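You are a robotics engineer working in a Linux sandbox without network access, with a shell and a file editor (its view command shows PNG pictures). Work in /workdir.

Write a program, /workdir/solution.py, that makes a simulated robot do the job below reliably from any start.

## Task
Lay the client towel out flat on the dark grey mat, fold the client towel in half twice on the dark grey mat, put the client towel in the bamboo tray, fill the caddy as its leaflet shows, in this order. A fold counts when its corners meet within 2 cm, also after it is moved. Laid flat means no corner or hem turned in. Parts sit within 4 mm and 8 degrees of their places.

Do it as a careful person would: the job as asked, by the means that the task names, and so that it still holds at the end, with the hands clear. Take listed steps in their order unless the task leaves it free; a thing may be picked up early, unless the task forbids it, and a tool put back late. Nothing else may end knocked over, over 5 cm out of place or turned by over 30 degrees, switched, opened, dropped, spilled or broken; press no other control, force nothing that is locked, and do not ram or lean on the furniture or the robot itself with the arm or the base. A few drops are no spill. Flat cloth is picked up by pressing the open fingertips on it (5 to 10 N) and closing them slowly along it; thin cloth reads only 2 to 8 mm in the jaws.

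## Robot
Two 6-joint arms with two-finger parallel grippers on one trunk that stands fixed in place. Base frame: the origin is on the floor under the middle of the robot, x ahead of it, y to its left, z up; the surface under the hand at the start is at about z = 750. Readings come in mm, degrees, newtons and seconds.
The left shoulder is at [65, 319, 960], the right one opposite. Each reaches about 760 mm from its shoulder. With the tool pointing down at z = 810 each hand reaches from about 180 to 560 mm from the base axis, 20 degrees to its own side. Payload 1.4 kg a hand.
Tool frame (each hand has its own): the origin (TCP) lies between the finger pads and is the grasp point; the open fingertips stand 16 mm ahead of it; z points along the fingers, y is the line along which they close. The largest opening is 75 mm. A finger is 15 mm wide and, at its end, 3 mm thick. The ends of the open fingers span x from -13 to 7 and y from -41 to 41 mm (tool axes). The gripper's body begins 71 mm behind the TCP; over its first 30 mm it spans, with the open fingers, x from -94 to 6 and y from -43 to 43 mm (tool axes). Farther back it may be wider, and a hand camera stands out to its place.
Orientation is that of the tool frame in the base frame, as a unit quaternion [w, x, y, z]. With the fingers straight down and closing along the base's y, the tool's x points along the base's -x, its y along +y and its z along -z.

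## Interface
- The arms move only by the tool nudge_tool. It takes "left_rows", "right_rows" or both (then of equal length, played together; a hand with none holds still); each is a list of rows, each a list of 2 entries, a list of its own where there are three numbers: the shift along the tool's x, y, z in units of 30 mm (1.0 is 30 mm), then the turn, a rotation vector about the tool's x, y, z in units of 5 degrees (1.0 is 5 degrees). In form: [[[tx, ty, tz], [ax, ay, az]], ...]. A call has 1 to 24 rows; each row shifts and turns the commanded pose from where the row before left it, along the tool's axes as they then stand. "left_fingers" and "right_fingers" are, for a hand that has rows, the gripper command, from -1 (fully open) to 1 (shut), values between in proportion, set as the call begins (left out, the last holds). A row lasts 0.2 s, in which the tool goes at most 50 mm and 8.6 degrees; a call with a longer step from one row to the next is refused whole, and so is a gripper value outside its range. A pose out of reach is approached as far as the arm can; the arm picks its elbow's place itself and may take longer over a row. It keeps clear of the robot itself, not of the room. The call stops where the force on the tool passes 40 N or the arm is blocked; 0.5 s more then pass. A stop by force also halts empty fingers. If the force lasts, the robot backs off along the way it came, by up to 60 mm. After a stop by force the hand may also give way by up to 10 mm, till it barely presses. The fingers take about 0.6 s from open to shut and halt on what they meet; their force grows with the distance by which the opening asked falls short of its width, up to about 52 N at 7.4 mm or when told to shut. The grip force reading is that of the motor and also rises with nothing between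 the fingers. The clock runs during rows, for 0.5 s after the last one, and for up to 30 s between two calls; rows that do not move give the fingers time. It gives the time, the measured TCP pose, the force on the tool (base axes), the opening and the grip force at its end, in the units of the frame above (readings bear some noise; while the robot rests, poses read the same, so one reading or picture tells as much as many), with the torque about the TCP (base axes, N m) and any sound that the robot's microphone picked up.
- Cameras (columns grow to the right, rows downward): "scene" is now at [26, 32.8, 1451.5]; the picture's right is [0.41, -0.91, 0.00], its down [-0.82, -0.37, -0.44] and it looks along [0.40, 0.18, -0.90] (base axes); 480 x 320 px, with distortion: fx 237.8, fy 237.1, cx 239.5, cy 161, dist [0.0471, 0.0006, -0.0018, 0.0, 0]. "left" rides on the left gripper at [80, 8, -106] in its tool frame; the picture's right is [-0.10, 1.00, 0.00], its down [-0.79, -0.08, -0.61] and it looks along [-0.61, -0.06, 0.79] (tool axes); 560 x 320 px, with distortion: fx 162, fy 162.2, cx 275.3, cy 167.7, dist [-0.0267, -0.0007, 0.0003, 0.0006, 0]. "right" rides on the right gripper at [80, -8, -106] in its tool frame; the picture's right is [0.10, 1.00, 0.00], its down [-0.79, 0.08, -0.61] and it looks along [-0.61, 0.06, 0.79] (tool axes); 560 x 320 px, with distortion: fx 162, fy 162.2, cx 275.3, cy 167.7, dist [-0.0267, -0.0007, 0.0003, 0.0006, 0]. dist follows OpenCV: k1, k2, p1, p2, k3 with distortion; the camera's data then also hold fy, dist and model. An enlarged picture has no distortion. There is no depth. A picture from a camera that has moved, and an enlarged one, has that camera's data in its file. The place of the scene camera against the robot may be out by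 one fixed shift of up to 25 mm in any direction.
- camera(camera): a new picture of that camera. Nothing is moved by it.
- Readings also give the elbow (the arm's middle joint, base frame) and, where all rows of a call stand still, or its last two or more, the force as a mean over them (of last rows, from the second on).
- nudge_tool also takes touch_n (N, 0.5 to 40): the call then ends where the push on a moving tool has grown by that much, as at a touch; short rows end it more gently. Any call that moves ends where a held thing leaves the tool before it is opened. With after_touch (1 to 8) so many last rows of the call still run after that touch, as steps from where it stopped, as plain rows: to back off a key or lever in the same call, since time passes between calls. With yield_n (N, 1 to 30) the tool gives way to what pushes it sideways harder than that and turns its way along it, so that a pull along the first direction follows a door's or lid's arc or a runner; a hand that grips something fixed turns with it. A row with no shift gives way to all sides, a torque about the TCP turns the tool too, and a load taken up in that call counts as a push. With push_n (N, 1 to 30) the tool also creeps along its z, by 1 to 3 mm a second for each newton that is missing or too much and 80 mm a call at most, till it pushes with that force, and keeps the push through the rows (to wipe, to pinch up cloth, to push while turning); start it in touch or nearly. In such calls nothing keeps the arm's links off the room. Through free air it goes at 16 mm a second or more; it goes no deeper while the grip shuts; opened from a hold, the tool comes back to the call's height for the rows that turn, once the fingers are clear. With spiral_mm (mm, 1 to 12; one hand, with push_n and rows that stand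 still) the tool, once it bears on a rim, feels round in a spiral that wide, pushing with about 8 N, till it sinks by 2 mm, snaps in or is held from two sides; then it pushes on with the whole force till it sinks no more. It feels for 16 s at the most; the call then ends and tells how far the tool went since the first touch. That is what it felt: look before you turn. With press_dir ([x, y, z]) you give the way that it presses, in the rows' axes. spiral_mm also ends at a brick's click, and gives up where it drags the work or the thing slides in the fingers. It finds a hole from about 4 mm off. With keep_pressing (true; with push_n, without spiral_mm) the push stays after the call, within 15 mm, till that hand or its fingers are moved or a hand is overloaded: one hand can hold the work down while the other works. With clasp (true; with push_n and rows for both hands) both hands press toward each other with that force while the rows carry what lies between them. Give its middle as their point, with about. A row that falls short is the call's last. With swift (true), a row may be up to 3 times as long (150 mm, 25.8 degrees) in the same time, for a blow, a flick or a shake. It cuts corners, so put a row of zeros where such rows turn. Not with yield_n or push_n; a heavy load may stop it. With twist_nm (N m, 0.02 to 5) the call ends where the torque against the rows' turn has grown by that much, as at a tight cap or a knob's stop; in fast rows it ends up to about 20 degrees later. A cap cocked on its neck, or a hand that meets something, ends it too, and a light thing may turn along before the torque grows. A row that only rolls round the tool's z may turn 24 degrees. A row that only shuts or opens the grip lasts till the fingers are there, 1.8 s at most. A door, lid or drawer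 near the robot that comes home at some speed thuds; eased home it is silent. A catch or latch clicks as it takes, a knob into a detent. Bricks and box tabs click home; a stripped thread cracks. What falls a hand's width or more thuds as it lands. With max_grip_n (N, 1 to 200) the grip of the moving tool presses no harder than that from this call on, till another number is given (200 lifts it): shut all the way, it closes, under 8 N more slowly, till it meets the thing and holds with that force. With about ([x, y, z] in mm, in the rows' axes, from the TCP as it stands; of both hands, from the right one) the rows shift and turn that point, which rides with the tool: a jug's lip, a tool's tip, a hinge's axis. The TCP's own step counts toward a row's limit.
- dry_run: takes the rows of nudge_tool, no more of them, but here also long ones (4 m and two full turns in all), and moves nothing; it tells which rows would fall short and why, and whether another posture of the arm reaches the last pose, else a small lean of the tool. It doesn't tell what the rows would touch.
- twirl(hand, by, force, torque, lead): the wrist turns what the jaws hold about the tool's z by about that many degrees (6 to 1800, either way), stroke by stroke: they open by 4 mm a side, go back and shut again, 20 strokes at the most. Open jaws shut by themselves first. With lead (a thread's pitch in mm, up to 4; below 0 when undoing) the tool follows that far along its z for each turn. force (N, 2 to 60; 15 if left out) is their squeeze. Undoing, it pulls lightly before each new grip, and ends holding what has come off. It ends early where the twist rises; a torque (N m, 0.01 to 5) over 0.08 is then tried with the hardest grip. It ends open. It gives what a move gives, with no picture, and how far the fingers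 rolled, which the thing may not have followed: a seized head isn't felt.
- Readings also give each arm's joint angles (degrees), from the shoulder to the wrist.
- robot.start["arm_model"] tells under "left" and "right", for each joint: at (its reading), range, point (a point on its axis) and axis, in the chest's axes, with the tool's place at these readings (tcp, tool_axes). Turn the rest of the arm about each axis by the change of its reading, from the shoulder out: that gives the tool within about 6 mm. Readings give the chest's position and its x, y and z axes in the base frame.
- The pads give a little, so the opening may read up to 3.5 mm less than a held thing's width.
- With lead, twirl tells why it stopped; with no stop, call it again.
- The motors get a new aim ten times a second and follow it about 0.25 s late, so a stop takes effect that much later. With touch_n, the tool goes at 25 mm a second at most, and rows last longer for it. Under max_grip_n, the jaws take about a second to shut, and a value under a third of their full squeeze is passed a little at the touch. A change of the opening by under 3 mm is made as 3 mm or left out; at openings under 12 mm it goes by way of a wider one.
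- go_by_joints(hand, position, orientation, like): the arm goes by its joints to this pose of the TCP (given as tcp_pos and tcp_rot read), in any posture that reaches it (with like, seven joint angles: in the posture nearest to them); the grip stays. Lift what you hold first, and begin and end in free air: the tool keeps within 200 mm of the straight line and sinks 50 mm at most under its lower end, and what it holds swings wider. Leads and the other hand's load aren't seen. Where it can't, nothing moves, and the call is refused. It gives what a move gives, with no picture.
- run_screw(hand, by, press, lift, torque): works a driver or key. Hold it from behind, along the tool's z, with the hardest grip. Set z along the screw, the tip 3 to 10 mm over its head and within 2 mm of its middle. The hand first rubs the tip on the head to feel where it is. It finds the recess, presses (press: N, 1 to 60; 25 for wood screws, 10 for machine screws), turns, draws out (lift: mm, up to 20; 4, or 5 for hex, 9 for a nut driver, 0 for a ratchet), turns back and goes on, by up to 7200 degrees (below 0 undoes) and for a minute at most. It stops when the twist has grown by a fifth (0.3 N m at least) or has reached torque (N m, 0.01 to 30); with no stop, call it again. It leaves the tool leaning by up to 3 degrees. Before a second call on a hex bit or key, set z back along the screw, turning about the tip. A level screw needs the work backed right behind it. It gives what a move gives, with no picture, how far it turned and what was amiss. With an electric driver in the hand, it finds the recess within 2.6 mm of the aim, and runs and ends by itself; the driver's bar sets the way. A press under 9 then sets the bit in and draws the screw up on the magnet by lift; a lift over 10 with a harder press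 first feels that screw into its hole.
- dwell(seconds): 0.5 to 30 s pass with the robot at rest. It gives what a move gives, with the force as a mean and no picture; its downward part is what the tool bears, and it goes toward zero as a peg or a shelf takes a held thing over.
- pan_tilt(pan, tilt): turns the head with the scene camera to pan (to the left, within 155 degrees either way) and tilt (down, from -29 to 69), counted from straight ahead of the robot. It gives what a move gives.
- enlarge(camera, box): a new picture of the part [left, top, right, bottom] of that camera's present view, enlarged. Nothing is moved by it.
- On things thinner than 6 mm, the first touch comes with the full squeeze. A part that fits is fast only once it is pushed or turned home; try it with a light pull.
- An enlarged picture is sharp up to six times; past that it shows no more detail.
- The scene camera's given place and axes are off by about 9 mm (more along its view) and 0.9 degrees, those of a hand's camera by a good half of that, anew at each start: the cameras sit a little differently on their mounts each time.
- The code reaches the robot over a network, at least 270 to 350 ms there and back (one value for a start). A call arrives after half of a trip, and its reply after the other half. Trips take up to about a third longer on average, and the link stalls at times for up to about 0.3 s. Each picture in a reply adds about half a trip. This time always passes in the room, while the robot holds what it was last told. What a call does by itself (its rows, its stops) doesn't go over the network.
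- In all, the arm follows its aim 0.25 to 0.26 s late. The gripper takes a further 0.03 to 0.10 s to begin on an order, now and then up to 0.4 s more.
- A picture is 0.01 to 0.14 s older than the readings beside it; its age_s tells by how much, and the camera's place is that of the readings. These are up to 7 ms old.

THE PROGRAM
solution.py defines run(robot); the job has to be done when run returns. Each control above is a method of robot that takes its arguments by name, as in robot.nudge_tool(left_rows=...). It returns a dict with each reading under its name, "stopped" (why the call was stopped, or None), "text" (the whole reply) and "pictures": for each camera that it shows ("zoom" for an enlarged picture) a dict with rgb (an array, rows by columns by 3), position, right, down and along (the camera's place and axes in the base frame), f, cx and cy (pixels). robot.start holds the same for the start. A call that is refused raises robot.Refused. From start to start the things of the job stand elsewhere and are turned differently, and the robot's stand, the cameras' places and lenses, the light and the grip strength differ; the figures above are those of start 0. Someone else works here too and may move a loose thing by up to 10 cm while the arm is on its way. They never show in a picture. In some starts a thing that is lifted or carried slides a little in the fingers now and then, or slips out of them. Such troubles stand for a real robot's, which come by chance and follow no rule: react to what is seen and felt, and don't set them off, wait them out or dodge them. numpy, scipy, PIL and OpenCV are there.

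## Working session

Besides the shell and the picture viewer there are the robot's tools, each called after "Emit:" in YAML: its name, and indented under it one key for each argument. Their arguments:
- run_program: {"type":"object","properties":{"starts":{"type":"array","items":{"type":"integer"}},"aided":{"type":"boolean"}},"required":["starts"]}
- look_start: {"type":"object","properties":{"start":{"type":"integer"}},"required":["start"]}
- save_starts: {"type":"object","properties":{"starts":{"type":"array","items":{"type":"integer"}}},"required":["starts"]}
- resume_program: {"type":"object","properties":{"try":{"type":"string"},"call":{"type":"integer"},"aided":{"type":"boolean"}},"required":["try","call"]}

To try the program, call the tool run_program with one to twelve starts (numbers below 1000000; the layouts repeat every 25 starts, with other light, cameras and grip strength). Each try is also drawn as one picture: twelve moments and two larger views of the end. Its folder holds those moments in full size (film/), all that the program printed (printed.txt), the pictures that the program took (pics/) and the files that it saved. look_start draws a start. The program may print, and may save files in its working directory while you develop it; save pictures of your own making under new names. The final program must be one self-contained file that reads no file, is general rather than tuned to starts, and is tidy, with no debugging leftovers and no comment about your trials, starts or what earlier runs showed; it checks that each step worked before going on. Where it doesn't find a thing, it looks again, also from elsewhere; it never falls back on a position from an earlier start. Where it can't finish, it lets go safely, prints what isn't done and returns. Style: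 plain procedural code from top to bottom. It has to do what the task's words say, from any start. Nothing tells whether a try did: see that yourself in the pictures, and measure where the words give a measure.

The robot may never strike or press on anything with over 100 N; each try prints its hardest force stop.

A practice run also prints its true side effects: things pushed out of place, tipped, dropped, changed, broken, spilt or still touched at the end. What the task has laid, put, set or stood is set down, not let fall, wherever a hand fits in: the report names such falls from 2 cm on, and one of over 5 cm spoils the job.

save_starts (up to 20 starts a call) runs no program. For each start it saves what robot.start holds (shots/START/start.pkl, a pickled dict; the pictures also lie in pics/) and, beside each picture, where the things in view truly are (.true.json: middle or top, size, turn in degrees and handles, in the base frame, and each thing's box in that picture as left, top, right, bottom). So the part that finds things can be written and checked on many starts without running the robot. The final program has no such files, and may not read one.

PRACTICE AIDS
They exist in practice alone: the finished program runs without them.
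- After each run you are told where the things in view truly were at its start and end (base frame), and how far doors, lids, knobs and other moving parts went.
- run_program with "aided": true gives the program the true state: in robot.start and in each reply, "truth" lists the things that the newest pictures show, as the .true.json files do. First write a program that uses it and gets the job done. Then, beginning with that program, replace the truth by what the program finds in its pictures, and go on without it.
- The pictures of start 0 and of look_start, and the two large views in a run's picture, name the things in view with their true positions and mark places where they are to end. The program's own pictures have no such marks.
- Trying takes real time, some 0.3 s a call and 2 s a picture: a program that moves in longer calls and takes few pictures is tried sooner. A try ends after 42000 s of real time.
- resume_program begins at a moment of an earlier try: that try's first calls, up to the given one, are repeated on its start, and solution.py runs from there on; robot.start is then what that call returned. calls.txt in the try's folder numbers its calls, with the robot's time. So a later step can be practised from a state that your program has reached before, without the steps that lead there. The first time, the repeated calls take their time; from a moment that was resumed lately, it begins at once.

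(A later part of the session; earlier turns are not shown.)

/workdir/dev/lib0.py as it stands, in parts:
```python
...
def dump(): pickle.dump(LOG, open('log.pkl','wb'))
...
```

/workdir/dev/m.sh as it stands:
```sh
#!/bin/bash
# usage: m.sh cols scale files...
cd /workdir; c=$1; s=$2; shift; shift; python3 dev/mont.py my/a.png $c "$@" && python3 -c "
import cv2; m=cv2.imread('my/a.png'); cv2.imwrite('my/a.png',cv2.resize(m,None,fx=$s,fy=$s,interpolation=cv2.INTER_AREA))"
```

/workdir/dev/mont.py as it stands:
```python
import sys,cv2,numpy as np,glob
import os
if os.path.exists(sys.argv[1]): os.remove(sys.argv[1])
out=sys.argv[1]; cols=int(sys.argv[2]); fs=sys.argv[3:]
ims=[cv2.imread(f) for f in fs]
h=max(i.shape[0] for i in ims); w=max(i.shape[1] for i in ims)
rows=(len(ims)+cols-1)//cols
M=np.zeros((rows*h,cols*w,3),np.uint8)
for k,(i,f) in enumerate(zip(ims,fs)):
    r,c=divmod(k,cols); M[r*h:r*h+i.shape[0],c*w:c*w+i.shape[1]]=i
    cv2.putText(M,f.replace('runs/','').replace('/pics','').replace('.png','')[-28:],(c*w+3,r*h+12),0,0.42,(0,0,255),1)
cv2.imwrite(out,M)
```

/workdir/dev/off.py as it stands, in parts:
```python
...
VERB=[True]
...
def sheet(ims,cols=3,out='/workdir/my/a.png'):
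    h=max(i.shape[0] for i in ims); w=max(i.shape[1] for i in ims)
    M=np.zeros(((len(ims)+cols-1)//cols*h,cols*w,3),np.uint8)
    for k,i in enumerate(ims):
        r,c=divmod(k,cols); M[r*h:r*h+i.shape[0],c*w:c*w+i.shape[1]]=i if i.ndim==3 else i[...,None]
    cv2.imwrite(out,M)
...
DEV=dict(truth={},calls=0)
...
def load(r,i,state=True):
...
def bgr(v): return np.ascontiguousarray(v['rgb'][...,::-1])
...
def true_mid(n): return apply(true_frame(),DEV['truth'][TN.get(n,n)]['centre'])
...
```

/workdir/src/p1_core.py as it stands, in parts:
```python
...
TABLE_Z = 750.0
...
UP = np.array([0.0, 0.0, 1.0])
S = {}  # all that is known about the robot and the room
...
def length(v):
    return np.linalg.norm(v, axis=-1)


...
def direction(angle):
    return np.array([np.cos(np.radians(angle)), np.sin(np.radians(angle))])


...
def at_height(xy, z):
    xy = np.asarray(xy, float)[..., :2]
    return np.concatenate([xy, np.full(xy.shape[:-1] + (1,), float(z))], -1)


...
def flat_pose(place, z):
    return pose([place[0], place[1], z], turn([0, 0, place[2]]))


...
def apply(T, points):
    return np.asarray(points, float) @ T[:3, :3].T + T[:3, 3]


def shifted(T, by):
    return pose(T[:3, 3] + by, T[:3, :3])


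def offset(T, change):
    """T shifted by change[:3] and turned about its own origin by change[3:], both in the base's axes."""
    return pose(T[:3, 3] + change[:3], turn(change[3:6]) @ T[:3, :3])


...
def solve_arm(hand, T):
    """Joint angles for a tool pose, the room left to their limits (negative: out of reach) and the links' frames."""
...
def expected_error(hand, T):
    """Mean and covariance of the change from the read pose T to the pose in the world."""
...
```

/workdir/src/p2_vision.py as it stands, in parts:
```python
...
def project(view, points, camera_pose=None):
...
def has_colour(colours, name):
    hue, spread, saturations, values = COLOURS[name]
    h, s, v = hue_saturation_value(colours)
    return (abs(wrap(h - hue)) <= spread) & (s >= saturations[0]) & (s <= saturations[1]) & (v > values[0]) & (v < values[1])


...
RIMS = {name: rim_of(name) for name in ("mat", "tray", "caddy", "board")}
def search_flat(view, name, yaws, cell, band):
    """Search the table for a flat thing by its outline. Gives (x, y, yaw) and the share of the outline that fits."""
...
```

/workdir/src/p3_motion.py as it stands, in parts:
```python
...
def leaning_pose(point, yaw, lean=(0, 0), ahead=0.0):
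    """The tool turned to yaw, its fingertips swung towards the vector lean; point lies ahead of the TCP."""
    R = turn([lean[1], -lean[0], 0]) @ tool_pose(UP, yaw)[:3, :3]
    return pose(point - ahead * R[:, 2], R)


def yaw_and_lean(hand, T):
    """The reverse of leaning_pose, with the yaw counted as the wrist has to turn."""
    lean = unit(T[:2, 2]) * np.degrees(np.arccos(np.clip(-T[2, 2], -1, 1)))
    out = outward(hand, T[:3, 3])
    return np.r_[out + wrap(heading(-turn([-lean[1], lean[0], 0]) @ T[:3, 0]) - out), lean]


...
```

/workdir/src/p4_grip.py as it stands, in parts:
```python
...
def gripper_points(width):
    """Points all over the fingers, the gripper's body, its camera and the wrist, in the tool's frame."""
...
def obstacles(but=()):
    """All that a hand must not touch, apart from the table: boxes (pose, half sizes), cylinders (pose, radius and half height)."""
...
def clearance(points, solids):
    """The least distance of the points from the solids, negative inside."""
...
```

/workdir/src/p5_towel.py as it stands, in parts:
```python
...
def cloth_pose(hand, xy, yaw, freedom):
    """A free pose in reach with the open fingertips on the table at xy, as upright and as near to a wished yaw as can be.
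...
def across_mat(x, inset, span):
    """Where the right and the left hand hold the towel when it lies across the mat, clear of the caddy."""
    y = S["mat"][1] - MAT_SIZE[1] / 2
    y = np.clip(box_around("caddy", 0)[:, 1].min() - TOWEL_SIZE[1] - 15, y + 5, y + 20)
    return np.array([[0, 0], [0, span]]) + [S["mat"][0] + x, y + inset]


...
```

```bash
cd /workdir && cat > dev/s3.py <<'E'
import glob,re,sys,numpy as np
lay=lambda t:[np.array(x.split(),float) for x in re.findall(r'\[([-\d. ]+)\]',t)]
rows=[]
for f in sorted(sum((glob.glob('runs/%s_*/log.txt'%r) for r in sys.argv[1:]),[])):
    on=False
    for l in open(f):
        t=l.split('s ',1)[-1].strip()
        if t.startswith('CORNERS'): on=True; h=t.split()[1][0]; g=None
        elif t.startswith('GAPS') and on and g is None: g=lay(t)
        elif t.startswith(('SEEN','again')): on=False
        elif t.startswith('pinch') and on and g:
            a=lay(t); top=g[0]+g[3]; sp=a[0][:2]+a[3][:2]
            rows.append((h,float(t.split()[-1]),f[5:8]+f[14:17],'L3-4 %3d %3d z4 %2d | spot %3d %3d | z %4.1f %4.1f %4.1f | dy %4.1f'%(*g[2],g[4][3],*(sp-top),a[2][2],a[3][2],a[4][2],a[4][1]-a[3][1]))); on=False
for r in sorted(rows): print(*r)
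E
python3 dev/s3.py 096 098 085 086 087 088 089 090 091 092 093 094| cut -c1-100
```

```text
l 0.0 096210 L3-4 -13  22 z4 26 | spot  21 -29 | z 18.3 17.7 15.9 | dy  0.2
l 2.5 085189 L3-4  -2  19 z4 21 | spot  20 -32 | z 18.6 17.6 15.9 | dy  0.0
l 3.8 085189 L3-4   3  23 z4 27 | spot  23 -33 | z 18.5 17.6 17.0 | dy  0.6
l 3.8 085192 L3-4  -2  16 z4 21 | spot  18 -32 | z 19.0 18.5 16.5 | dy -0.5
l 3.8 085192 L3-4  -9  21 z4 23 | spot  19 -31 | z 19.0 17.7 17.0 | dy -0.3
l 3.8 085192 L3-4 -10  20 z4 25 | spot  22 -34 | z 19.0 17.8 16.7 | dy  0.1
l 3.8 085194 L3-4 -10  19 z4 23 | spot  20 -32 | z 20.8 19.9 17.1 | dy -1.3
l 3.8 085195 L3-4   2  21 z4 21 | spot  21 -32 | z 17.9 16.8 16.4 | dy  0.9
l 3.8 096222 L3-4  -6  28 z4 25 | spot  23 -29 | z 21.8 21.4 17.4 | dy -1.3
l 4.0 098233 L3-4   5  31 z4 20 | spot  23 -29 | z 17.6 16.9 15.8 | dy -0.2
l 4.0 098234 L3-4   4  30 z4 23 | spot  23 -28 | z 18.9 18.0 17.2 | dy -2.0
l 4.1 085196 L3-4   3  15 z4 21 | spot  21 -32 | z 19.0 17.9 16.2 | dy  0.2
l 4.1 085196 L3-4  -2  20 z4 23 | spot  23 -32 | z 19.1 17.6 15.8 | dy -0.3
l 4.1 098225 L3-4  -6  22 z4 26 | spot  22 -29 | z 18.7 17.6 16.9 | dy -0.9
l 4.6 085195 L3-4  -5  24 z4 24 | spot  18 -34 | z 17.2 16.5 15.0 | dy -1.0
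l 4.6 096202 L3-4 -12  26 z4 27 | spot  21 -31 | z 17.8 16.7 15.3 | dy  0.6
l 4.7 085188 L3-4  -6  18 z4 25 | spot  21 -32 | z 21.1 19.7 16.4 | dy -0.4
l 4.9 085196 L3-4 -16  24 z4 24 | spot  21 -33 | z 18.7 17.7 16.1 | dy -0.3
l 4.9 096200 L3-4 -10  25 z4 28 | spot  23 -31 | z 18.8 17.6 16.9 | dy  1.0
l 4.9 098225 L3-4  27  28 z4 14 | spot  44  -4 | z 17.1 15.7 15.3 | dy -2.0
l 4.9 098225 L3-4  38  20 z4 17 | spot  70 -20 | z 20.4 19.4 16.0 | dy  0.4
l 4.9 098226 L3-4   6  27 z4 25 | spot  19 -32 | z 19.8 18.9 17.1 | dy  0.3
l 5.3 098227 L3-4   0  14 z4 14 | spot  22 -26 | z 16.3 15.8 14.7 | dy -0.7
l 5.5 098247 L3-4  11  28 z4 23 | spot  22 -32 | z 19.4 17.8 16.9 | dy  0.1
l 5.6 085188 L3-4   2  15 z4 21 | spot  19 -34 | z 19.8 19.3 16.1 | dy -0.2
l 5.6 096211 L3-4 -14  17 z4 25 | spot  21 -30 | z 20.1 19.5 16.8 | dy -0.4
l 5.8 098225 L3-4  24  38 z4 20 | spot  20 -30 | z 20.5 20.0 17.7 | dy -0.2
l 5.9 096206 L3-4  -4  25 z4 25 | spot  21 -32 | z 17.8 16.9 15.5 | dy  0.0
l 6.2 098228 L3-4  -6  22 z4 24 | spot  21 -32 | z 19.0 17.7 19.3 | dy -1.7
l 6.3 098229 L3-4   1  16 z4 21 | spot  22 -30 | z 17.1 16.4 15.9 | dy -0.9
l 6.5 085192 L3-4 -13  12 z4 24 | spot  20 -32 | z 20.2 18.8 16.7 | dy  0.5
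l 7.0 098228 L3-4  -2  15 z4 24 | spot  21 -35 | z 21.7 21.2 18.1 | dy -0.1
l 7.1 096203 L3-4   0  22 z4 23 | spot  22 -34 | z 18.9 17.6 18.3 | dy -1.1
l 7.4 085182 L3-4 -17   9 z4 25 | spot  19 -32 | z 18.3 16.8 15.5 | dy -0.1
l 7.5 096208 L3-4   4  18 z4 21 | spot  18 -34 | z 19.3 18.8 17.5 | dy  0.6
l 7.8 098228 L3-4   5  13 z4 21 | spot  20 -33 | z 18.4 17.1 15.6 | dy -0.3
l 7.8 098228 L3-4  -4  12 z4 23 | spot  20 -34 | z 18.2 17.0 15.2 | dy  1.0
l 8.0 085182 L3-4 -10  19 z4 24 | spot  22 -31 | z 17.7 16.8 17.1 | dy -0.4
l 8.4 096204 L3-4  -7  20 z4 28 | spot  23 -30 | z 17.6 16.8 16.5 | dy -1.4
r 1.7 085182 L3-4 -17  -7 z4 28 | spot  25 -29 | z 39.6 38.6 28.4 | dy  0.2
r 2.2 096211 L3-4   6  25 z4 25 | spot  44  12 | z 22.5 21.2 19.5 | dy -1.5
r 2.7 085195 L3-4  -4  16 z4 24 | spot  28 -57 | z 21.6 20.1 18.6 | dy  0.0
r 3.1 096206 L3-4  -3  19 z4 26 | spot  23 -34 | z 23.1 22.3 20.0 | dy  0.8
r 3.6 085182 L3-4 -17  -5 z4 26 | spot  21 -29 | z 23.6 22.5 20.9 | dy -0.6
r 3.6 096208 L3-4   7  23 z4 20 | spot  24 -28 | z 24.6 23.0 22.9 | dy -2.1
r 3.6 098233 L3-4   4  23 z4 28 | spot  23 -36 | z 26.7 25.2 23.0 | dy  0.6
r 3.8 085180 L3-4   4  23 z4 25 | spot  26 -30 | z 24.0 23.1 20.8 | dy  0.1
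r 3.8 085189 L3-4   0  15 z4 24 | spot  22 -31 | z 20.7 19.8 17.5 | dy  0.4
r 3.8 085190 L3-4   5  23 z4 26 | spot  26 -30 | z 22.8 21.8 20.8 | dy -0.5
r 3.8 085196 L3-4   1  20 z4 27 | spot  28 -31 | z 21.7 20.3 19.9 | dy  0.0
r 3.8 096202 L3-4   2  13 z4 26 | spot  21 -29 | z 21.7 21.1 20.2 | dy -0.1
r 3.8 098225 L3-4   4  22 z4 29 | spot  23 -31 | z 24.3 22.5 18.4 | dy -0.1
r 3.9 096201 L3-4   2  24 z4 24 | spot  26 -27 | z 22.4 22.3 20.4 | dy -0.6
r 3.9 096222 L3-4  -1  21 z4 25 | spot  25 -30 | z 22.1 21.3 19.1 | dy  0.1
r 3.9 098247 L3-4   2  22 z4 30 | spot  27 -32 | z 23.9 22.8 20.0 | dy  1.7
r 4.0 085182 L3-4  -6   3 z4 26 | spot  14 -25 | z 20.9 19.8 19.5 | dy -1.6
r 4.0 085193 L3-4  14  21 z4 29 | spot  22 -32 | z 20.6 19.7 18.1 | dy  0.7
r 4.0 096211 L3-4   4  16 z4 23 | spot  25 -31 | z 20.7 19.5 19.0 | dy -0.4
r 4.0 098229 L3-4   7  24 z4 22 | spot  23 -30 | z 21.3 20.5 18.7 | dy  0.1
r 4.0 098234 L3-4  -2  28 z4 24 | spot  21 -31 | z 26.4 24.9 21.8 | dy  0.4
r 4.6 096211 L3-4  -2   8 z4 24 | spot  24 -31 | z 21.6 20.7 20.5 | dy  1.5
r 4.7 096224 L3-4  -5   0 z4 25 | spot  22 -31 | z 23.1 21.8 20.8 | dy  0.1
r 4.7 096224 L3-4  -8  20 z4 24 | spot  23 -31 | z 23.6 22.9 21.4 | dy -0.3
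r 4.9 096202 L3-4  -1  22 z4 26 | spot  23 -30 | z 25.5 23.5 19.8 | dy -0.3
r 4.9 096208 L3-4  -4  24 z4 24 | spot  22 -30 | z 24.2 21.7 21.0 | dy -0.5
r 4.9 098229 L3-4  -2  17 z4 24 | spot  22 -31 | z 24.3 22.7 20.0 | dy  0.9
r 5.1 085195 L3-4   2  22 z4 26 | spot  25 -31 | z 21.1 19.9 18.9 | dy  0.8
r 5.2 096210 L3-4   1  22 z4 25 | spot  21 -33 | z 22.8 21.5 20.0 | dy  0.9
r 5.2 096211 L3-4   0  22 z4 27 | spot  25 -30 | z 22.7 21.2 20.3 | dy -0.4
r 5.3 085192 L3-4  -1  22 z4 29 | spot  21 -33 | z 22.0 20.9 20.4 | dy  0.5
r 5.3 096200 L3-4  -2  22 z4 26 | spot  23 -30 | z 20.9 20.3 19.7 | dy  0.0
r 5.5 085194 L3-4  -1  22 z4 27 | spot  24 -31 | z 23.2 21.8 20.4 | dy  0.1
r 6.0 085187 L3-4   2  22 z4 24 | spot  24 -28 | z 20.9 19.5 19.1 | dy -1.1
r 6.5 085193 L3-4   6  22 z4 24 | spot  23 -31 | z 20.9 19.7 20.5 | dy  0.1
r 7.0 085196 L3-4  -3  18 z4 24 | spot  37 -57 | z 23.5 23.1 21.3 | dy  1.2
r 7.0 096209 L3-4  -6  20 z4 24 | spot  22 -28 | z 23.3 22.6 22.7 | dy  0.0
r 7.2 085189 L3-4   1  18 z4 24 | spot  20 -31 | z 21.4 19.9 21.9 | dy  0.5
r 8.0 085182 L3-4  -4  22 z4 26 | spot  23 -30 | z 24.1 23.6 20.4 | dy  0.0
r 8.0 096203 L3-4   0  20 z4 30 | spot  25 -29 | z 21.8 20.8 19.5 | dy -0.2
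r 8.2 096203 L3-4   2  16 z4 29 | spot  25 -30 | z 24.5 23.6 20.3 | dy  0.4
r 8.3 085189 L3-4   8  15 z4 24 | spot  21 -30 | z 20.1 19.2 18.2 | dy -0.1
```

```bash
cd /workdir && ls runs/098_start236/s_*{state,sheet}*.png | sed 's/.*\///' | sort -t_ -k2 -n | tr '\n' ' '; sed -n '/^def spread_by_hem/,/^def wipe_off/p' src/p5_towel.py; dev/m.sh 4 0.66 $(ls runs/098_start236/s_*{state,sheet}*.png | sort -t_ -k3 -n | sed -n 9,24p)
```

```text
s_090_state.png s_118_sheet.png s_142_state.png s_160_sheet.png s_184_state.png s_204_sheet.png s_228_state.png s_250_sheet.png s_275_state.png s_377_state.png s_400_sheet.png s_425_state.png s_446_sheet.png s_471_state.png s_493_sheet.png s_518_state.png s_539_sheet.png s_564_state.png s_584_sheet.png s_609_state.png s_634_sheet.png s_657_state.png s_675_sheet.png s_699_state.png s_724_sheet.png s_749_state.png s_822_state.png s_895_state.png s_968_state.png s_991_sheet.png s_1016_state.png s_1036_sheet.png s_1061_state.png s_1082_sheet.png s_1107_state.png def spread_by_hem(poses):
    """Lay the towel out anew, the same way up, by a ridge along its far hem. That leaves the corners smooth."""
    spots, lasts = [pinch_ridge(hand, T) for hand, T in poses.items()], {}
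    for hand, end in zip(poses, across_mat(112, 23, max(length(spots[1] - spots[0]), 342))):
        last = cloth_pose(hand, end, -90 * SIDE[hand], 0)[1]
        lasts[hand] = aloft(hand, end, 0, -90 * SIDE[hand]) if last is None else last
        note("hem end", hand, last is None, yaw_and_lean(hand, lasts[hand]))  # dev
    lay_out(lasts, [(-270, 283), (-215, 250), (-55, 60), (0, 28), (0, 16)])
    smooth_down(SIDE, 46, (27, 0))


def wipe_off():
```

View /workdir/my/a.png

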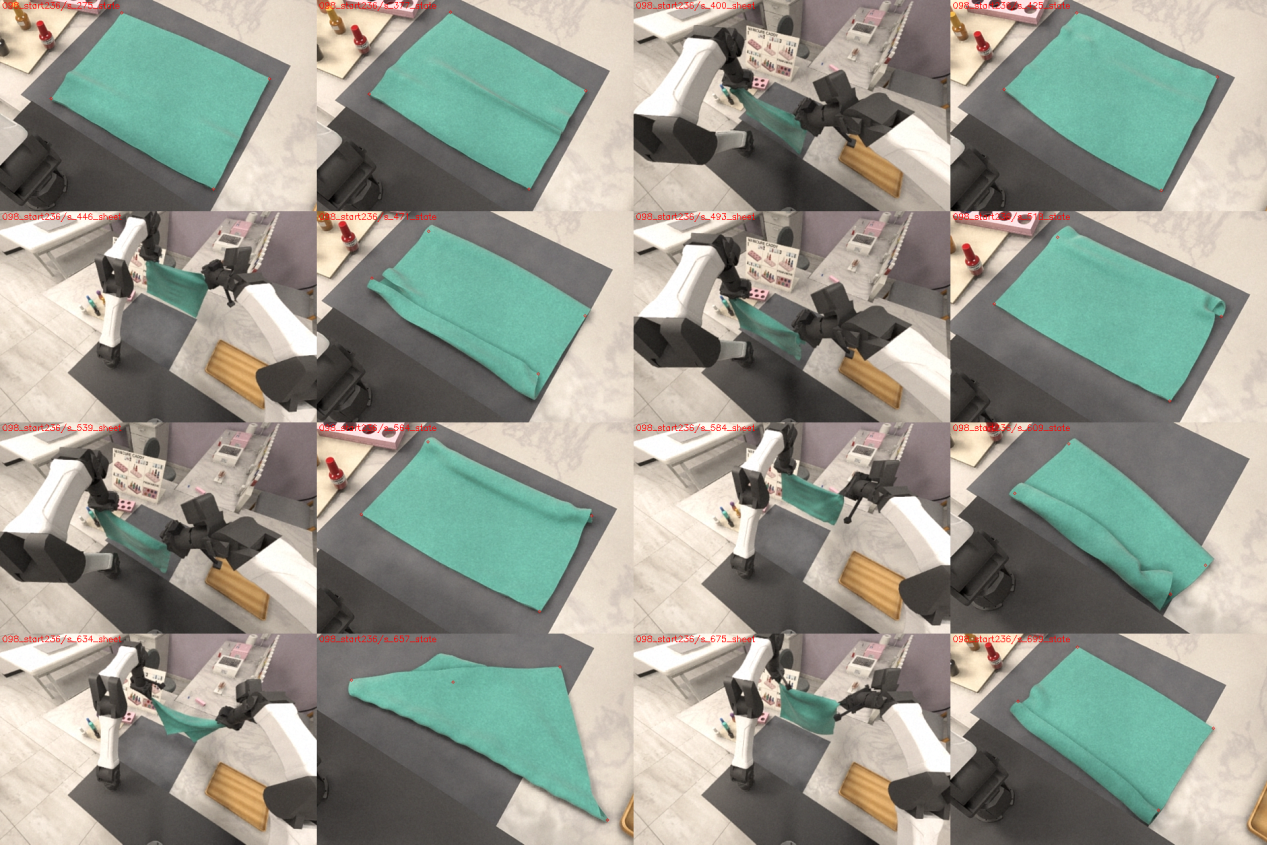

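```bash
cd /workdir && cat dev/off.py; cat > my/q.py <<'E'
exec(open('dev/off.py').read())
s,fit,d=pickle.load(open('runs/098_start235/cp_flat.pkl','rb')); S.update(s,error_fit=fit)
print(S['mat'],S['caddy'],S['stand'],S['board'],{k:v[:3,3].round() for k,v in S['parts'].items()})
print(across_mat(50,22,350))
for xy in ([405,392],across_mat(50,22,350)[1]):
  for yaw in (90,-90):
    c,T=cloth_pose('left',np.array(xy,float),yaw,0); print(xy,yaw,c,None if T is None else yaw_and_lean('left',T))
    for pitch in (-10,0,10,20):
        T=leaning_pose(at_height(xy,750),yaw,pitch*direction(yaw),16); P=apply(T,gripper_points(70))
        e=expected_error('left',T)[0]
        print('  ',pitch,np.array([clearance(P,[o]) for o in obstacles()+[(flat_pose(S["mat"] + [0, 430, 0], TABLE_Z), [400, 200, 96])]]).round(),[round(solve_arm('left',offset(shifted(T,z*UP),-e))[1]) for z in (-10,60)])
E
python3 my/q.py
```

```text
import pickle,glob,sys,os,time
for f in sorted(glob.glob('/workdir/src/p*.py')): exec(compile(open(f).read(),f,'exec'))
np.set_printoptions(precision=1, suppress=True, linewidth=200)
VERB=[True]
def note(*a):
    if VERB[0]: print(*a)
def init_off(start):
    S.clear(); S.update(reply=start,sightings={h:[] for h in SIDE},error_fit={},white={},scene_fix=np.eye(4))
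    S['given_mount']={h:np.linalg.inv(read_pose(h))@given_pose(start['pictures'][h]) for h in SIDE}; S['mount']=dict(S['given_mount'])
def show(view,names=('mat','caddy','tray'),pts=None,txt=''):
    m=np.ascontiguousarray(view['rgb'][...,::-1])
    for n in names:
        P,N,z=RIMS[n]
        for u in project(view,apply(flat_pose(S[n],z),P)):
            if abs(u).max()<2000 and 0<=u[0]<m.shape[1]-1 and 0<=u[1]<m.shape[0]-1: m[int(u[1]+.5),int(u[0]+.5)]=(0,0,255)
        for u in find_edges(view,view['pose'],n,S[n],8)[1]: m[int(u[1]+.5),int(u[0]+.5)]=(0,255,0)
    if pts is not None:
        for u in pts: cv2.circle(m,(int(u[0]),int(u[1])),3,(255,0,255))
    cv2.putText(m,txt,(3,12),0,.45,(0,0,255))
    return m
def sheet(ims,cols=3,out='/workdir/my/a.png'):
    h=max(i.shape[0] for i in ims); w=max(i.shape[1] for i in ims)
    M=np.zeros(((len(ims)+cols-1)//cols*h,cols*w,3),np.uint8)
    for k,i in enumerate(ims):
        r,c=divmod(k,cols); M[r*h:r*h+i.shape[0],c*w:c*w+i.shape[1]]=i if i.ndim==3 else i[...,None]
    cv2.imwrite(out,M)
def classes(view):
    m=np.zeros(view['rgb'].shape,np.uint8)
    for n,c in dict(mat=(120,60,60),table=(200,200,200),caddy=(255,0,255),tray=(0,160,255),towel=(160,200,0)).items(): m[has_colour(view['image'],n)]=c
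    return m
if os.path.exists('/workdir/my/a.png'): os.remove('/workdir/my/a.png')
DEV=dict(truth={},calls=0)
np.set_printoptions(legacy='1.25')
def record(*a): pass
def keep(*a): pass
def save(*a): pass
def tw(*a): pass
def rdir(r):
    a,b=r.split('_'); return '/workdir/runs/%03d_start%s'%(int(a),b)
def load(r,i,state=True):
    d=pickle.load(open(rdir(r)+'/v/%d.pkl'%int(i),'rb'))
    if state:
        S.clear(); S.update(d['S'],error_fit={})
        for h in SIDE:
            if S['sightings'][h]:
                seen=S['sightings'][h]
                K=np.block([[wa@error_covariance(a,b)@wb.T for b,wb,_ in seen] for a,wa,_ in seen])
                S['error_fit'][h]=np.linalg.inv(K+np.eye(len(K))),np.concatenate([v for _,_,v in seen])
    S['reply']=d['S']['reply']; DEV['truth']=d['truth']
    return prepare(d['view']['camera'],d['view'])
def ids(r): return sorted(int(os.path.basename(f)[:-4]) for f in glob.glob(rdir(r)+'/v/*.pkl'))
def bgr(v): return np.ascontiguousarray(v['rgb'][...,::-1])
def true_frame(): return flat_pose(S['mat'], 0) @ np.linalg.inv(flat_pose(DEV['truth']['dark grey mat']['top'][:2] + [0], 0))
def true_corners(): return apply(true_frame(), DEV['truth']['client towel']['own_corners'])
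TN={'base coat':'base coat bottle','cherry polish':'cherry polish bottle','top coat':'top coat bottle','nail prep':'nail prep bottle','brush':'nail dusting brush','hand cream':'hand cream tube','oil':'small oil bottle'}
def true_mid(n): return apply(true_frame(),DEV['truth'][TN.get(n,n)]['centre'])
def draw(m,v,n,T,c=(0,255,0),k=1):
    for u in project(v,apply(T,silhouette(n,apply(np.linalg.inv(T),v['pose'][:3,3]))[0][::2]))*k+(k-1)/2:
        if 0<=u[0]<m.shape[1]-1 and 0<=u[1]<m.shape[0]-1: m[int(u[1]+.5),int(u[0]+.5)]=c
def tp(*a): pass
def save_part(*a): pass
def true_miss(): return ''
[377. 232.  -1.] [462.3 515.   86.4] -8.691519217806913 [359. 544. -22.] {'oil': array([310., 656., 758.]), 'hand cream': array([206., 574., 758.]), 'brush': array([362., 491., 758.]), 'nail prep': array([262., 553., 758.]), 'top coat': array([221., 477., 750.]), 'cherry polish': array([457., 661., 764.]), 'base coat': array([224., 631., 758.])}
[[427.   35.1]
 [427.  385.1]]
[405, 392] 90 inf None
   -10 [171.  -2.  -4. 436. 151. 140. 151. 147.   5.  -7.  90.  94. 110. 112. 166. 207. 172. 170. -28.] [45, 33]
   0 [169.   0.   1. 408. 167. 167. 162. 155.  23.   2. 102. 102. 114. 112. 184. 226. 183. 186. -15.] [47, 38]
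   10 [170.   2.   8. 382. 186. 184. 175. 164.  40.  19. 117. 114. 120. 115. 205. 246. 198. 198.  -0.] [43, 42]
   20 [169.   2.  16. 360. 207. 204. 190. 176.  57.  39. 133. 128. 128. 120. 227. 268. 214. 213.  19.] [39, 39]
[405, 392] -90 inf None
   -10 [168.   3.  25. 366. 210. 200. 223. 202.  78.  53. 162. 152. 143. 143. 227. 266. 235. 227.  35.] [27, 27]
   0 [169.   2.  25. 401. 183. 174. 207. 187.  64.  35. 145. 135. 136. 135. 198. 237. 213. 207.  21.] [22, 22]
   10 [170.   1.  19. 425. 157. 151. 193. 176.  47.  19. 130. 123. 128. 128. 170. 210. 194. 191.   4.] [17, 17]
   20 [169.   0.  12. 446. 135. 134. 180. 171.  33.  15. 118. 116. 122. 123. 144. 185. 179. 179. -17.] [11, 11]
[427.  385.1] 90 inf None
   -10 [192.  -2.   1. 430. 165. 156. 173. 168.  10.  -5. 112. 116. 131. 134. 173. 210. 191. 190. -27.] [42, 31]
   0 [191.   0.   6. 402. 180. 181. 183. 177.  27.   7. 122. 123. 135. 135. 191. 232. 202. 205.  -9.] [45, 35]
   10 [191.   0.  13. 376. 199. 197. 196. 186.  45.  24. 136. 134. 141. 137. 211. 252. 216. 217.   6.] [41, 39]
   20 [191.   1.  21. 354. 218. 216. 209. 197.  62.  44. 151. 147. 149. 142. 233. 274. 232. 231.  24.] [37, 37]
[427.  385.1] -90 inf None
   -10 [190.   1.  31. 361. 224. 215. 243. 223.  89.  65. 181. 173. 165. 165. 231. 270. 254. 247.  36.] [28, 28]
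   0 [191.   1.  30. 395. 197. 190. 228. 210.  72.  47. 165. 157. 157. 158. 202. 241. 233. 228.  21.] [24, 24]
   10 [191.  -1.  24. 419. 173. 169. 214. 199.  56.  35. 151. 145. 150. 151. 173. 213. 215. 213.   4.] [19, 19]
   20 [191.  -2.  17. 440. 152. 152. 202. 194.  43.  33. 139. 139. 144. 146. 147. 188. 201. 202. -17.] [13, 13]
```

```bash
cd /workdir && grep -n "board" src/p2_vision.py src/p3_motion.py src/p6_sight.py | cut -c1-170; sed -n '/^def search_flat/,/^def find_edges/p' src/p2_vision.py | head -60; sed -n '/^def map_regions/,/^def [a-z]*_[a-z]*(/p' src/p2_vision.py | head -40
```

```text
src/p2_vision.py:93:    "board": (48, 30, (.05, .25), (.65, 9)),
src/p2_vision.py:128:    if name == "board":
src/p2_vision.py:136:RIMS = {name: rim_of(name) for name in ("mat", "tray", "caddy", "board")}
src/p2_vision.py:148:    if name == "board":  # the caddy may cover it, and the floor beyond the table's edge has much the same colour
src/p2_vision.py:156:        for inset in (band, -band, 40)[:2 + (name == "board")]:
src/p2_vision.py:190:        if view["camera"] != "scene":  # the side next to the board is too easily mixed up with the board's edge
src/p2_vision.py:193:    if name in ("tray", "board"):
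src/p2_vision.py:200:    found = fits[rows, peak] & (top > (0.015 if name in ("base coat", "board") else 0.05)) & (top >= before) & (top >= after)
src/p6_sight.py:51:    return BOARD_Z if beyond_edge("board", BOARD_SIZE, xy) < 7 else TABLE_Z
src/p6_sight.py:207:                     if clearance(part_points(name, T), obstacles(["towel", "board"])) > -5]
src/p6_sight.py:222:    S["board"] = search_flat(scene, "board", range(-60, 61, 2), 3, 6)[0]
def search_flat(view, name, yaws, cell, band):
    """Search the table for a flat thing by its outline. Gives (x, y, yaw) and the share of the outline that fits."""
    points, normals, z = RIMS[name]
    xs, ys = np.arange(140, 680, cell), np.arange(-560, 900, cell)
    ground = at_height(np.stack(np.meshgrid(xs, ys, indexing="ij"), -1), z)
    colours = sample(view["image"], project(view, ground))
    mask = shows(view, colours, name).astype(np.float32)
    if name == "tray":
        mask[has_colour(colours, "towel")] = 0.5
    if name == "board":  # the caddy may cover it, and the floor beyond the table's edge has much the same colour
        mask[has_colour(colours, "pink") | has_colour(colours, "pale pink")] = 0.5
        mask[xs < S["mat"][0] - 215] = -0.5
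    mask = cv2.GaussianBlur(mask, (0, 0), 0.5 * band / cell)
    half = int((length(points).max() + band) / cell) + 2
    best = (None, -1.0)
    for yaw in yaws:
        kernel = np.zeros((2 * half + 1, 2 * half + 1), np.float32)
        for inset in (band, -band, 40)[:2 + (name == "board")]:
            cells = np.round((points - inset * normals) @ turn([0, 0, yaw]).T / cell).astype(int) + half
            np.add.at(kernel, (cells[:, 0], cells[:, 1]), np.sign(inset) / len(points))
        score = cv2.filter2D(mask, -1, kernel, borderType=cv2.BORDER_REPLICATE)
        i, j = np.unravel_index(np.argmax(score), score.shape)
        if score[i, j] > best[1]:
            best = np.array([xs[i], ys[j], yaw], float), score[i, j]
    return best


def frame_of(name, place):
    """A flat thing's place is (x, y, yaw), a part's place is its pose."""
    return flat_pose(place, RIMS[name][2]) if name in RIMS else place


def find_edges(view, camera_pose, name, place, reach):
def map_regions(view):
    """Keep points of the mat, the bare table, the tray and the caddy, as the scene camera sees them."""
    S["regions"] = {}
    for name, around, size, z, spacing in (("mat", "mat", MAT_SIZE, TABLE_Z, 16), ("tray", "tray", TRAY_SIZE, TRAY_Z, 12),
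                                           ("table", "mat", np.add(MAT_SIZE, 56), TABLE_Z, 8),
                                           ("caddy", "caddy", CADDY_SIZE, CADDY_Z, 6)):
        x, y = np.meshgrid(*(np.linspace(3 - side / 2, side / 2 - 3, int(side / spacing)) for side in size))
        points = apply(flat_pose(S[around], z), at_height(np.c_[x.ravel(), y.ravel()], 0))
        S["regions"][name] = points[shows(view, sample(view["image"], project(view, points)), name)]


def fit_camera_mount(view, width):
    """Find how a hand's camera sits off its given place from the two fingertips in its picture."""
    hand = view["camera"]
    mount = S["given_mount"][hand]
    tips = np.array([[5.0, sign * (width / 2 + 1.6), 15.0] for sign in (-1, 1)])
    expected = project(view, tips, mount)
    sideways = unit(expected[1] - expected[0])
    grey = cv2.GaussianBlur(view["bare"].max(2), (0, 0), 1.0)
    found = []
    for tip, pixel in zip(tips, expected):
        seeds = project(view, [tip + [-3, y + 5 * np.sign(tip[1]), -35] for y in range(-15, 16, 3)], mount)
        seeds = np.clip(seeds, 8, np.array(grey.shape[::-1]) - 9).astype(int)
        shade, u, v = min((grey[v - 8:v + 9, u - 8:u + 9].mean(), u, v) for u, v in seeds)
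        dark = (grey < 0.5 * shade + 0.24).astype(np.uint8)
        _, labels = cv2.connectedComponents(cv2.morphologyEx(dark, cv2.MORPH_OPEN, np.ones((3, 3), np.uint8)))
        finger = np.argwhere((labels == labels[v, u]) & (labels > 0))[:, ::-1]
        finger = finger[length(finger - pixel) < 0.2 * view["f"]]
        if len(finger) < 50:
            return None
        depth = finger @ [-sideways[1], sideways[0]]
        found.append(finger[depth < depth.min() + 0.014 * view["f"]].mean(0))

    def misfit(change):
        return np.r_[(project(view, tips, offset(mount, change)) - found).ravel(), change / [8, 8, 8, .4, .4, .4]]

    fit = least_squares(misfit, np.zeros(6))
    note("mount", hand, width, fit.x, round(fit.cost, 1))  # dev
    return fit.x if fit.cost < 4 else None
```

```bash
cd /workdir && cat > my/q.py <<'E'
exec(open('dev/off.py').read())
o=[]
for f in sorted(glob.glob('runs/0[89]*/v/30.pkl')+glob.glob('runs/0[89]*/v/31.pkl')+glob.glob('runs/0[89]*/v/29.pkl')):
    r=f.split('/')[1]
    if o and o[-1][0]==r: continue
    d=pickle.load(open(f,'rb')); S.update(d['S']); DEV['truth']=t=d['truth']
    if 'caddy board' not in t or 'dark grey mat' not in t or 'board' not in S: continue
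    b=t['caddy board']; k=[v for kk,v in b.items() if 'yaw' in kk or 'turn' in kk][0]
    e=np.r_[S['board'][:2]-true_mid('caddy board')[:2], (S['board'][2]-S['mat'][2]-k)%180-90]
    o.append((r,e))
E=np.array([e for _,e in o]); print(len(E),np.median(E,0),np.median(abs(E),0))
for r,e in o:
    if length(e*[1,1,3])>12: print(r,e)
E
python3 my/q.py
```

```text
0 nan nan
numpy/_core/fromnumeric.py:3860: RuntimeWarning: Mean of empty slice.
  return _methods._mean(a, axis=axis, dtype=dtype,
numpy/_core/_methods.py:144: RuntimeWarning: invalid value encountered in scalar divide
  ret = ret.dtype.type(ret / rcount)
```

```bash
cd /workdir && sed -n 150,262p src/p6_sight.py; sed -n 122,136p src/p2_vision.py; sed -n 172,235p src/p2_vision.py
```

```text
    cues = part_cues(view, name, 1.8 * scale)
    near = sample(cv2.GaussianBlur(cues[0][1], (0, 0), 14 * scale), project(view, at_height(places, 780)))
    places, found = places[near > 0.03], [(0.0, None)]
    blocks = places // (0.08 * view["f"] / scale + 10)
    for block in np.unique(blocks, axis=0):
        group = places[np.all(blocks == block, 1)]
        shifts = at_height(group - group.mean(0), 0)
        for tilt, yaws in ((0, [0]), (55, range(0, 360, 15)), (90, range(0, 360, 10))):
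            tries = []
            for yaw in yaws:
                T = resting_pose(name, group.mean(0), tilt, yaw, TABLE_Z + 4)
                scores = match_part(view, cues, name, T, shifts) * likelihood(tilt)
                tries.append((scores.max(), shifted(T, shifts[np.argmax(scores)])))
            found.append(best_of(tries))
    found.sort(key=lambda match: -match[0])
    return [fit_part(view, name, T) for score, T in found[:5] if score > max(0.2, 0.75 * found[0][0])]


def grid(low, high, spacing):
    return np.stack(np.meshgrid(*(np.arange(a, b, spacing, float) for a, b in zip(low, high))), -1).reshape(-1, 2)


def part_points(name, T, margin=0.0):
    points, normals = (values[::6, ::5].reshape(-1, 3) for values in SURFACES[PARTS[name][0]])
    return apply(T, points + margin * normals)


def hole_pose(name):
    return pose(apply(flat_pose(S["caddy"], HOLE_Z), at_height(HOLES[PARTS[name][3]], 0)))


def sits_in_hole(view, name):
    """Whether a part's top shows over its hole."""
    T = hole_pose(name)
    cues = part_cues(view, name, 0.8 * pixels_per_mm(view, T[:3, 3]), shaded=view["camera"] != "scene")
    score = match_part(view, cues, name, T, at_height(grid((-7, -7), (8, 8), 1), 0), above=height_of(name) - 28).max()
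    note("   in hole", view["camera"], name, score)  # dev
    return score > 0.3


def doubt(name, T, pictures):
    """What speaks against a match: the part was looked for there in vain, or a white patch lacks the shading of a round thing."""
    total = 0.15 * sum(other == name and length(place - apply(T, UP * height_of(name) / 2)) < 35 for other, place in S["in_vain"])
    for view in pictures if name == "base coat" else []:
        points, normals = silhouette(name, apply(np.linalg.inv(T), view["pose"][:3, 3]))
        levels = np.log(sample(view["bare"][..., 1], project(view, apply(T, points - 6 * normals))) + 0.1)
        total += max(0, 0.22 - np.ptp(np.percentile(np.nan_to_num(levels), [20, 80])))
    return total


def locate_part(name, areas):
    """The pose of a part that agrees best with both pictures of one of the areas, and the sum of its two scores."""
    matches, shifts = [], at_height(grid((-6, -6), (7, 7), 1.5), 0)
    for order in (1, -1):
        for places, pictures in areas:
            first, second = pictures[::order]
            found = [(score - doubt(name, T, pictures), T) for score, T in search_part(first, name, places)
                     if clearance(part_points(name, T), obstacles(["towel", "board"])) > -5]
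            if found:
                cues = part_cues(second, name, 0.8 * pixels_per_mm(second, at_height(places.mean(0), 775)))
                matches += [(score + match_part(second, cues, name, T, shifts).max(), T) for score, T in found]
        note("   pairs", name, sorted([(round(s, 2), T[:2, 3].round().tolist()) for s, T in matches])[::-1][:5])  # dev
        if best_of(matches)[0] > 1.05:
            break
    return best_of(matches)


def find_parts():
    """Find the caddy and all its parts. It takes two viewpoints to tell a standing part from one that lies along the line of sight."""
    park()
    scene, y = look("scene"), S["mat"][1]
    find_again(scene, "caddy")
    S["board"] = search_flat(scene, "board", range(-60, 61, 2), 3, 6)[0]
    close = zoom(scene, [box_around("caddy", 10) + z * UP for z in (0, 70)])
    S["parts"] = {name: hole_pose(name) for name in PARTS if sits_in_hole(close, name)}
    S["placed"] = set(S["parts"])
    if len(S["placed"]) == len(PARTS):
        return
    areas = [(grid((x, y + left), (x + 225, y + left + 250), 3), []) for x in (385, 170) for left in (-130, 110, 350)]
    for lookout, in_view in ((None, areas), (tool_pose([120, y + 450, 990], -15, 20), areas[3:]),
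                             (tool_pose([330, y + 330, 1000], 0, 20), areas[:3])):
        view = scene if lookout is None else look_from(lookout)
        for places, pictures in in_view:
            pictures.append(zoom(view, [at_height(places, z) for z in (TABLE_Z - 30, TABLE_Z + 100)]))
    for name in [name for name in reversed(PARTS) if name not in S["placed"]]:
        score, T = locate_part(name, areas)
        if score > 0.6:
            S["parts"][name] = T
            tp("found", name, T, score)  # dev


def look_from(T):
    """Take the open left hand to a pose, and a picture with its camera there."""
    travel("left", T, width=75)
    view = look("left")
    locate_hand(view)
    return view


def sight_part(name, view):
    """Update a part's pose from a picture taken near by. Returns whether it was found."""
    T, middle = S["parts"][name], middle_of(name)[:2]
    view = zoom(view, part_points(name, T, 22))
    score, T = fit_part(view, name, T)
    others = search_part(view, name, grid(middle - 24, middle + 25, 3))
    score, T = best_of([(score, T)] + [match for match in others if match[0] > score + 0.1])
    tp("sighted", name, T, score); save_part("sight", view, name, T)  # dev
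    if score < (0.52 if name == "base coat" else 0.36):
        return False
    S["parts"][name] = T
    return True
def rim_of(name):
    """The edges of a flat thing in its own frame, with outward normals, and the height at which they lie."""
    if name == "mat":
        return rectangle_rim(MAT_SIZE, 7, 10) + (TABLE_Z,)
    if name == "tray":
        return rectangle_rim(TRAY_SIZE, 7, 15) + (TRAY_Z,)
    if name == "board":
        return rectangle_rim(BOARD_SIZE, 7, 5) + (BOARD_Z,)
    points, normals = rectangle_rim(CADDY_SIZE, 6, 5)
    ring = at_height(direction(np.arange(0, 360, 15)).T, 0)
    holes = at_height(HOLES, 0)[:, None] + HOLE_RADIUS * ring
    return np.vstack([points, *holes]), np.vstack([normals] + [-ring] * len(HOLES)), CADDY_Z


RIMS = {name: rim_of(name) for name in ("mat", "tray", "caddy", "board")}
    """Look across a thing's expected edges for the real ones: points in its own frame, their pixels and normals."""
    T = frame_of(name, place)
    eye = apply(np.linalg.inv(T), camera_pose[:3, 3])
    points, normals = RIMS[name][:2] if name in RIMS else silhouette(name, eye)
    tangents = np.cross(UP if name in RIMS else unit(eye - points), normals)
    pixels, ahead, outside = (project(view, apply(T, p), camera_pose) for p in (points, points + tangents, points + normals))
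    across = unit((ahead - pixels)[:, ::-1] * [1, -1])
    across *= np.sign(np.sum(across * (outside - pixels), 1))[:, None]
    steps = np.arange(-reach - 3, reach + 3.1, 0.5)
    colours = sample(view["image"], pixels[:, None] + across[:, None] * steps[:, None])
    inner, outer = colours[:, :-12], colours[:, 12:]
    fits = np.isfinite((inner + outer)[..., 0])
    if name in RIMS:
        fits &= shows(view, inner, name)
    elif name not in ("base coat", "top coat"):
        fits &= ~has_colour(outer, PARTS[name][2])
    if name == "mat":
        fits &= has_colour(outer, "table")
        if view["camera"] != "scene":  # the side next to the board is too easily mixed up with the board's edge
            fits &= (normals @ T[:3, :3].T @ unit(at_height(S["caddy"] - place, 0)) < 0.7)[:, None]
    wall_shows = (np.sum(normals * (eye - points), 1) > 0)[:, None]
    if name in ("tray", "board"):
        fits &= ~wall_shows & ~has_colour(outer, name)
    if name == "caddy":
        fits &= ~wall_shows | has_colour(outer, "pink")
    slope = np.nan_to_num(length(colours[:, 7:-5] - colours[:, 5:-7]))
    rows, peak = np.arange(len(points)), np.clip(np.argmax(slope * fits, 1), 2, slope.shape[1] - 3)
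    before, top, after = slope[rows, peak - 2], slope[rows, peak], slope[rows, peak + 2]
    found = fits[rows, peak] & (top > (0.015 if name in ("base coat", "board") else 0.05)) & (top >= before) & (top >= after)
    along = steps[6:-6][peak] + 0.5 * (before - after) / np.minimum(before - 2 * top + after, -1e-6)
    return points[found], (pixels + across * along[:, None])[found], across[found]


def fit_edges(views, setting, covariance, reaches):
    """Find the change that lays things' edges on those in pictures taken from one place.

    setting(change) gives the camera's pose and the things' places. Returns the change, the linear equations
    that the pictures set for it (weights, values) and the number of edge points that fit, for each thing."""
    spread = np.linalg.cholesky(covariance)
    state = np.zeros(len(spread))

    def misfits(state, edges):
        camera_pose, places = setting(spread @ state)
        return [np.sum((project(view, apply(frame_of(name, places[name]), points), camera_pose) - pixels) * across, 1)
                for view, name, (points, pixels, across) in edges]

    for reach in reaches:
        camera_pose, places = setting(spread @ state)
        edges = [(view, name, find_edges(view, camera_pose, name, places[name], reach)) for view in views for name in places]
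        for tolerance in np.array([.6, .4, .25, .15]) * reach:
            errors = np.concatenate(misfits(state, edges))
            slopes = np.array([np.concatenate(misfits(state + step, edges)) - errors
                               for step in np.eye(len(state)) * 1e-3]).T * 1e3
            trust = 1 / (1 + (errors / tolerance) ** 2) / max(1.5, 0.5 * reach)
            weights, values = slopes * trust[:, None], (slopes @ state - errors) * trust
            state = np.linalg.solve(weights.T @ weights + np.eye(len(state)), weights.T @ values)
    counts = dict.fromkeys(places, 0)
    for (_, name, _), errors in zip(edges, misfits(state, edges)):
        counts[name] += int(np.sum(abs(errors) < 0.8))
    Q, R = np.linalg.qr(weights)
    return spread @ state, (R @ np.linalg.inv(spread), Q.T @ values), counts


def match_regions(view, mean, covariance):
```

```bash
cd /workdir && cat > my/q.py <<'E'
exec(open('dev/off.py').read())
o=[]
for f in sorted(glob.glob('runs/0[89]*/cp_flat.pkl')):
    r=f.split('/')[1]
    s,fit,d=pickle.load(open(f,'rb')); S.clear(); S.update(s); DEV['truth']=t=d['truth']
    if 'caddy board' not in t or 'dark grey mat' not in t or 'board' not in S: continue
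    b=t['caddy board']; k=[v for kk,v in b.items() if 'yaw' in kk or 'turn' in kk][0]
    e=np.r_[S['board'][:2]-true_mid('caddy board')[:2], (S['board'][2]-S['mat'][2]-k)%180-90]
    o.append((r,e))
E=np.array([e for _,e in o]); print(len(E),np.median(E,0),np.median(abs(E),0))
for r,e in o:
    if length(e*[1,1,3])>10: print(r,e)
E
python3 my/q.py; grep -n "board" runs/098_start235/log.txt | head -3 | cut -c1-200
```

```text
58 [-2. -2.  0.] [2.  2.2 0. ]
080_start121 [-56.   1.  -2.]
085_start194 [26.  1.  0.]
085_start196 [-25.9  -1.5   1. ]
098_start228 [-22.  -3.   0.]
098_start235 [ -2.7 -15.3 -14. ]
098_start248 [-135.  -10.    3.]
```

```bash
cd /workdir && cat > dev/b1.py <<'E'
exec(open('dev/off.py').read())
VERB[0]=False
def board_cases():
    if os.path.exists('my/board.pkl'): return pickle.load(open('my/board.pkl','rb'))
    C=[];seen=set()
    for f in sorted(glob.glob('runs/0[789]*/log.txt')):
        r=f.split('/')[1]; r=r[:3]+'_'+r.split('start')[1]
        if r[4:] in seen: continue
        for l in open(f):
            if ' again caddy' in l:
                i=int(l.split('|')[0])
                try: v=load(r,i)
                except Exception: break
                t=DEV['truth']
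                if v['camera']=='scene' and 'caddy board' in t and 'dark grey mat' in t:
                    k=[x for kk,x in t['caddy board'].items() if 'yaw' in kk or 'turn' in kk][0]
                    C.append((r,v,dict(mat=S['mat'],caddy=S['caddy'],tray=S['tray'],white=S['white']),np.r_[true_mid('caddy board')[:2],(S['mat'][2]+k)%180-90])); seen.add(r[4:])
                break
    pickle.dump(C,open('my/board.pkl','wb')); return C
if __name__=='__main__':
    ims=[];C=board_cases();E=[]
    for r,v,s,t in C:
        S.update(s); b=find_board(v) if 'find_board' in globals() else search_flat(v,'board',range(-60,61,2),3,6)[0]; E.append(b-t)
        if length((b-t)*[1,1,3])>10:
            print(r,b-t); m=bgr(v).copy(); k=m.copy(); k[has_colour(v['image'],'board')]=(0,255,255)
            for p,c in((b,(0,0,255)),(t,(255,0,0))):
                for u in project(v,apply(flat_pose(p,758),RIMS['board'][0])): cv2.circle(k,(int(u[0]),int(u[1])),0,c)
            c=project(v,at_height(t,758)).astype(int); x0=max(c[0]-80,0); y0=max(c[1]-70,0)
            ims.append(cv2.resize(np.vstack([i[y0:y0+140,x0:x0+160] for i in (m,k)]),None,fx=1.6,fy=1.6))
    print(len(C),np.median(E,0),np.std(E,0)); ims and sheet(ims,5)
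E
time python3 dev/b1.py
```

```text
076_26 [ -3. -16.  -1.]
076_27 [23.9 -2.4  1. ]
076_28 [-23.  -6.   0.]
080_121 [-33.  -2.  -2.]
083_126 [28.  -0.8  2. ]
084_152 [31.1 -1.5  1. ]
084_166 [-29.  -2.   2.]
085_194 [26.  1.  0.]
085_196 [-25.9  -1.5   1. ]
098_227 [28. -2.  2.]
098_235 [ -2.7 -15.3 -14. ]
098_248 [-135.  -10.    3.]
89 [-2. -2.  0.] [16.8  3.   1.8]
real	0m24.784s
user	0m23.713s
sys	0m1.009s
```

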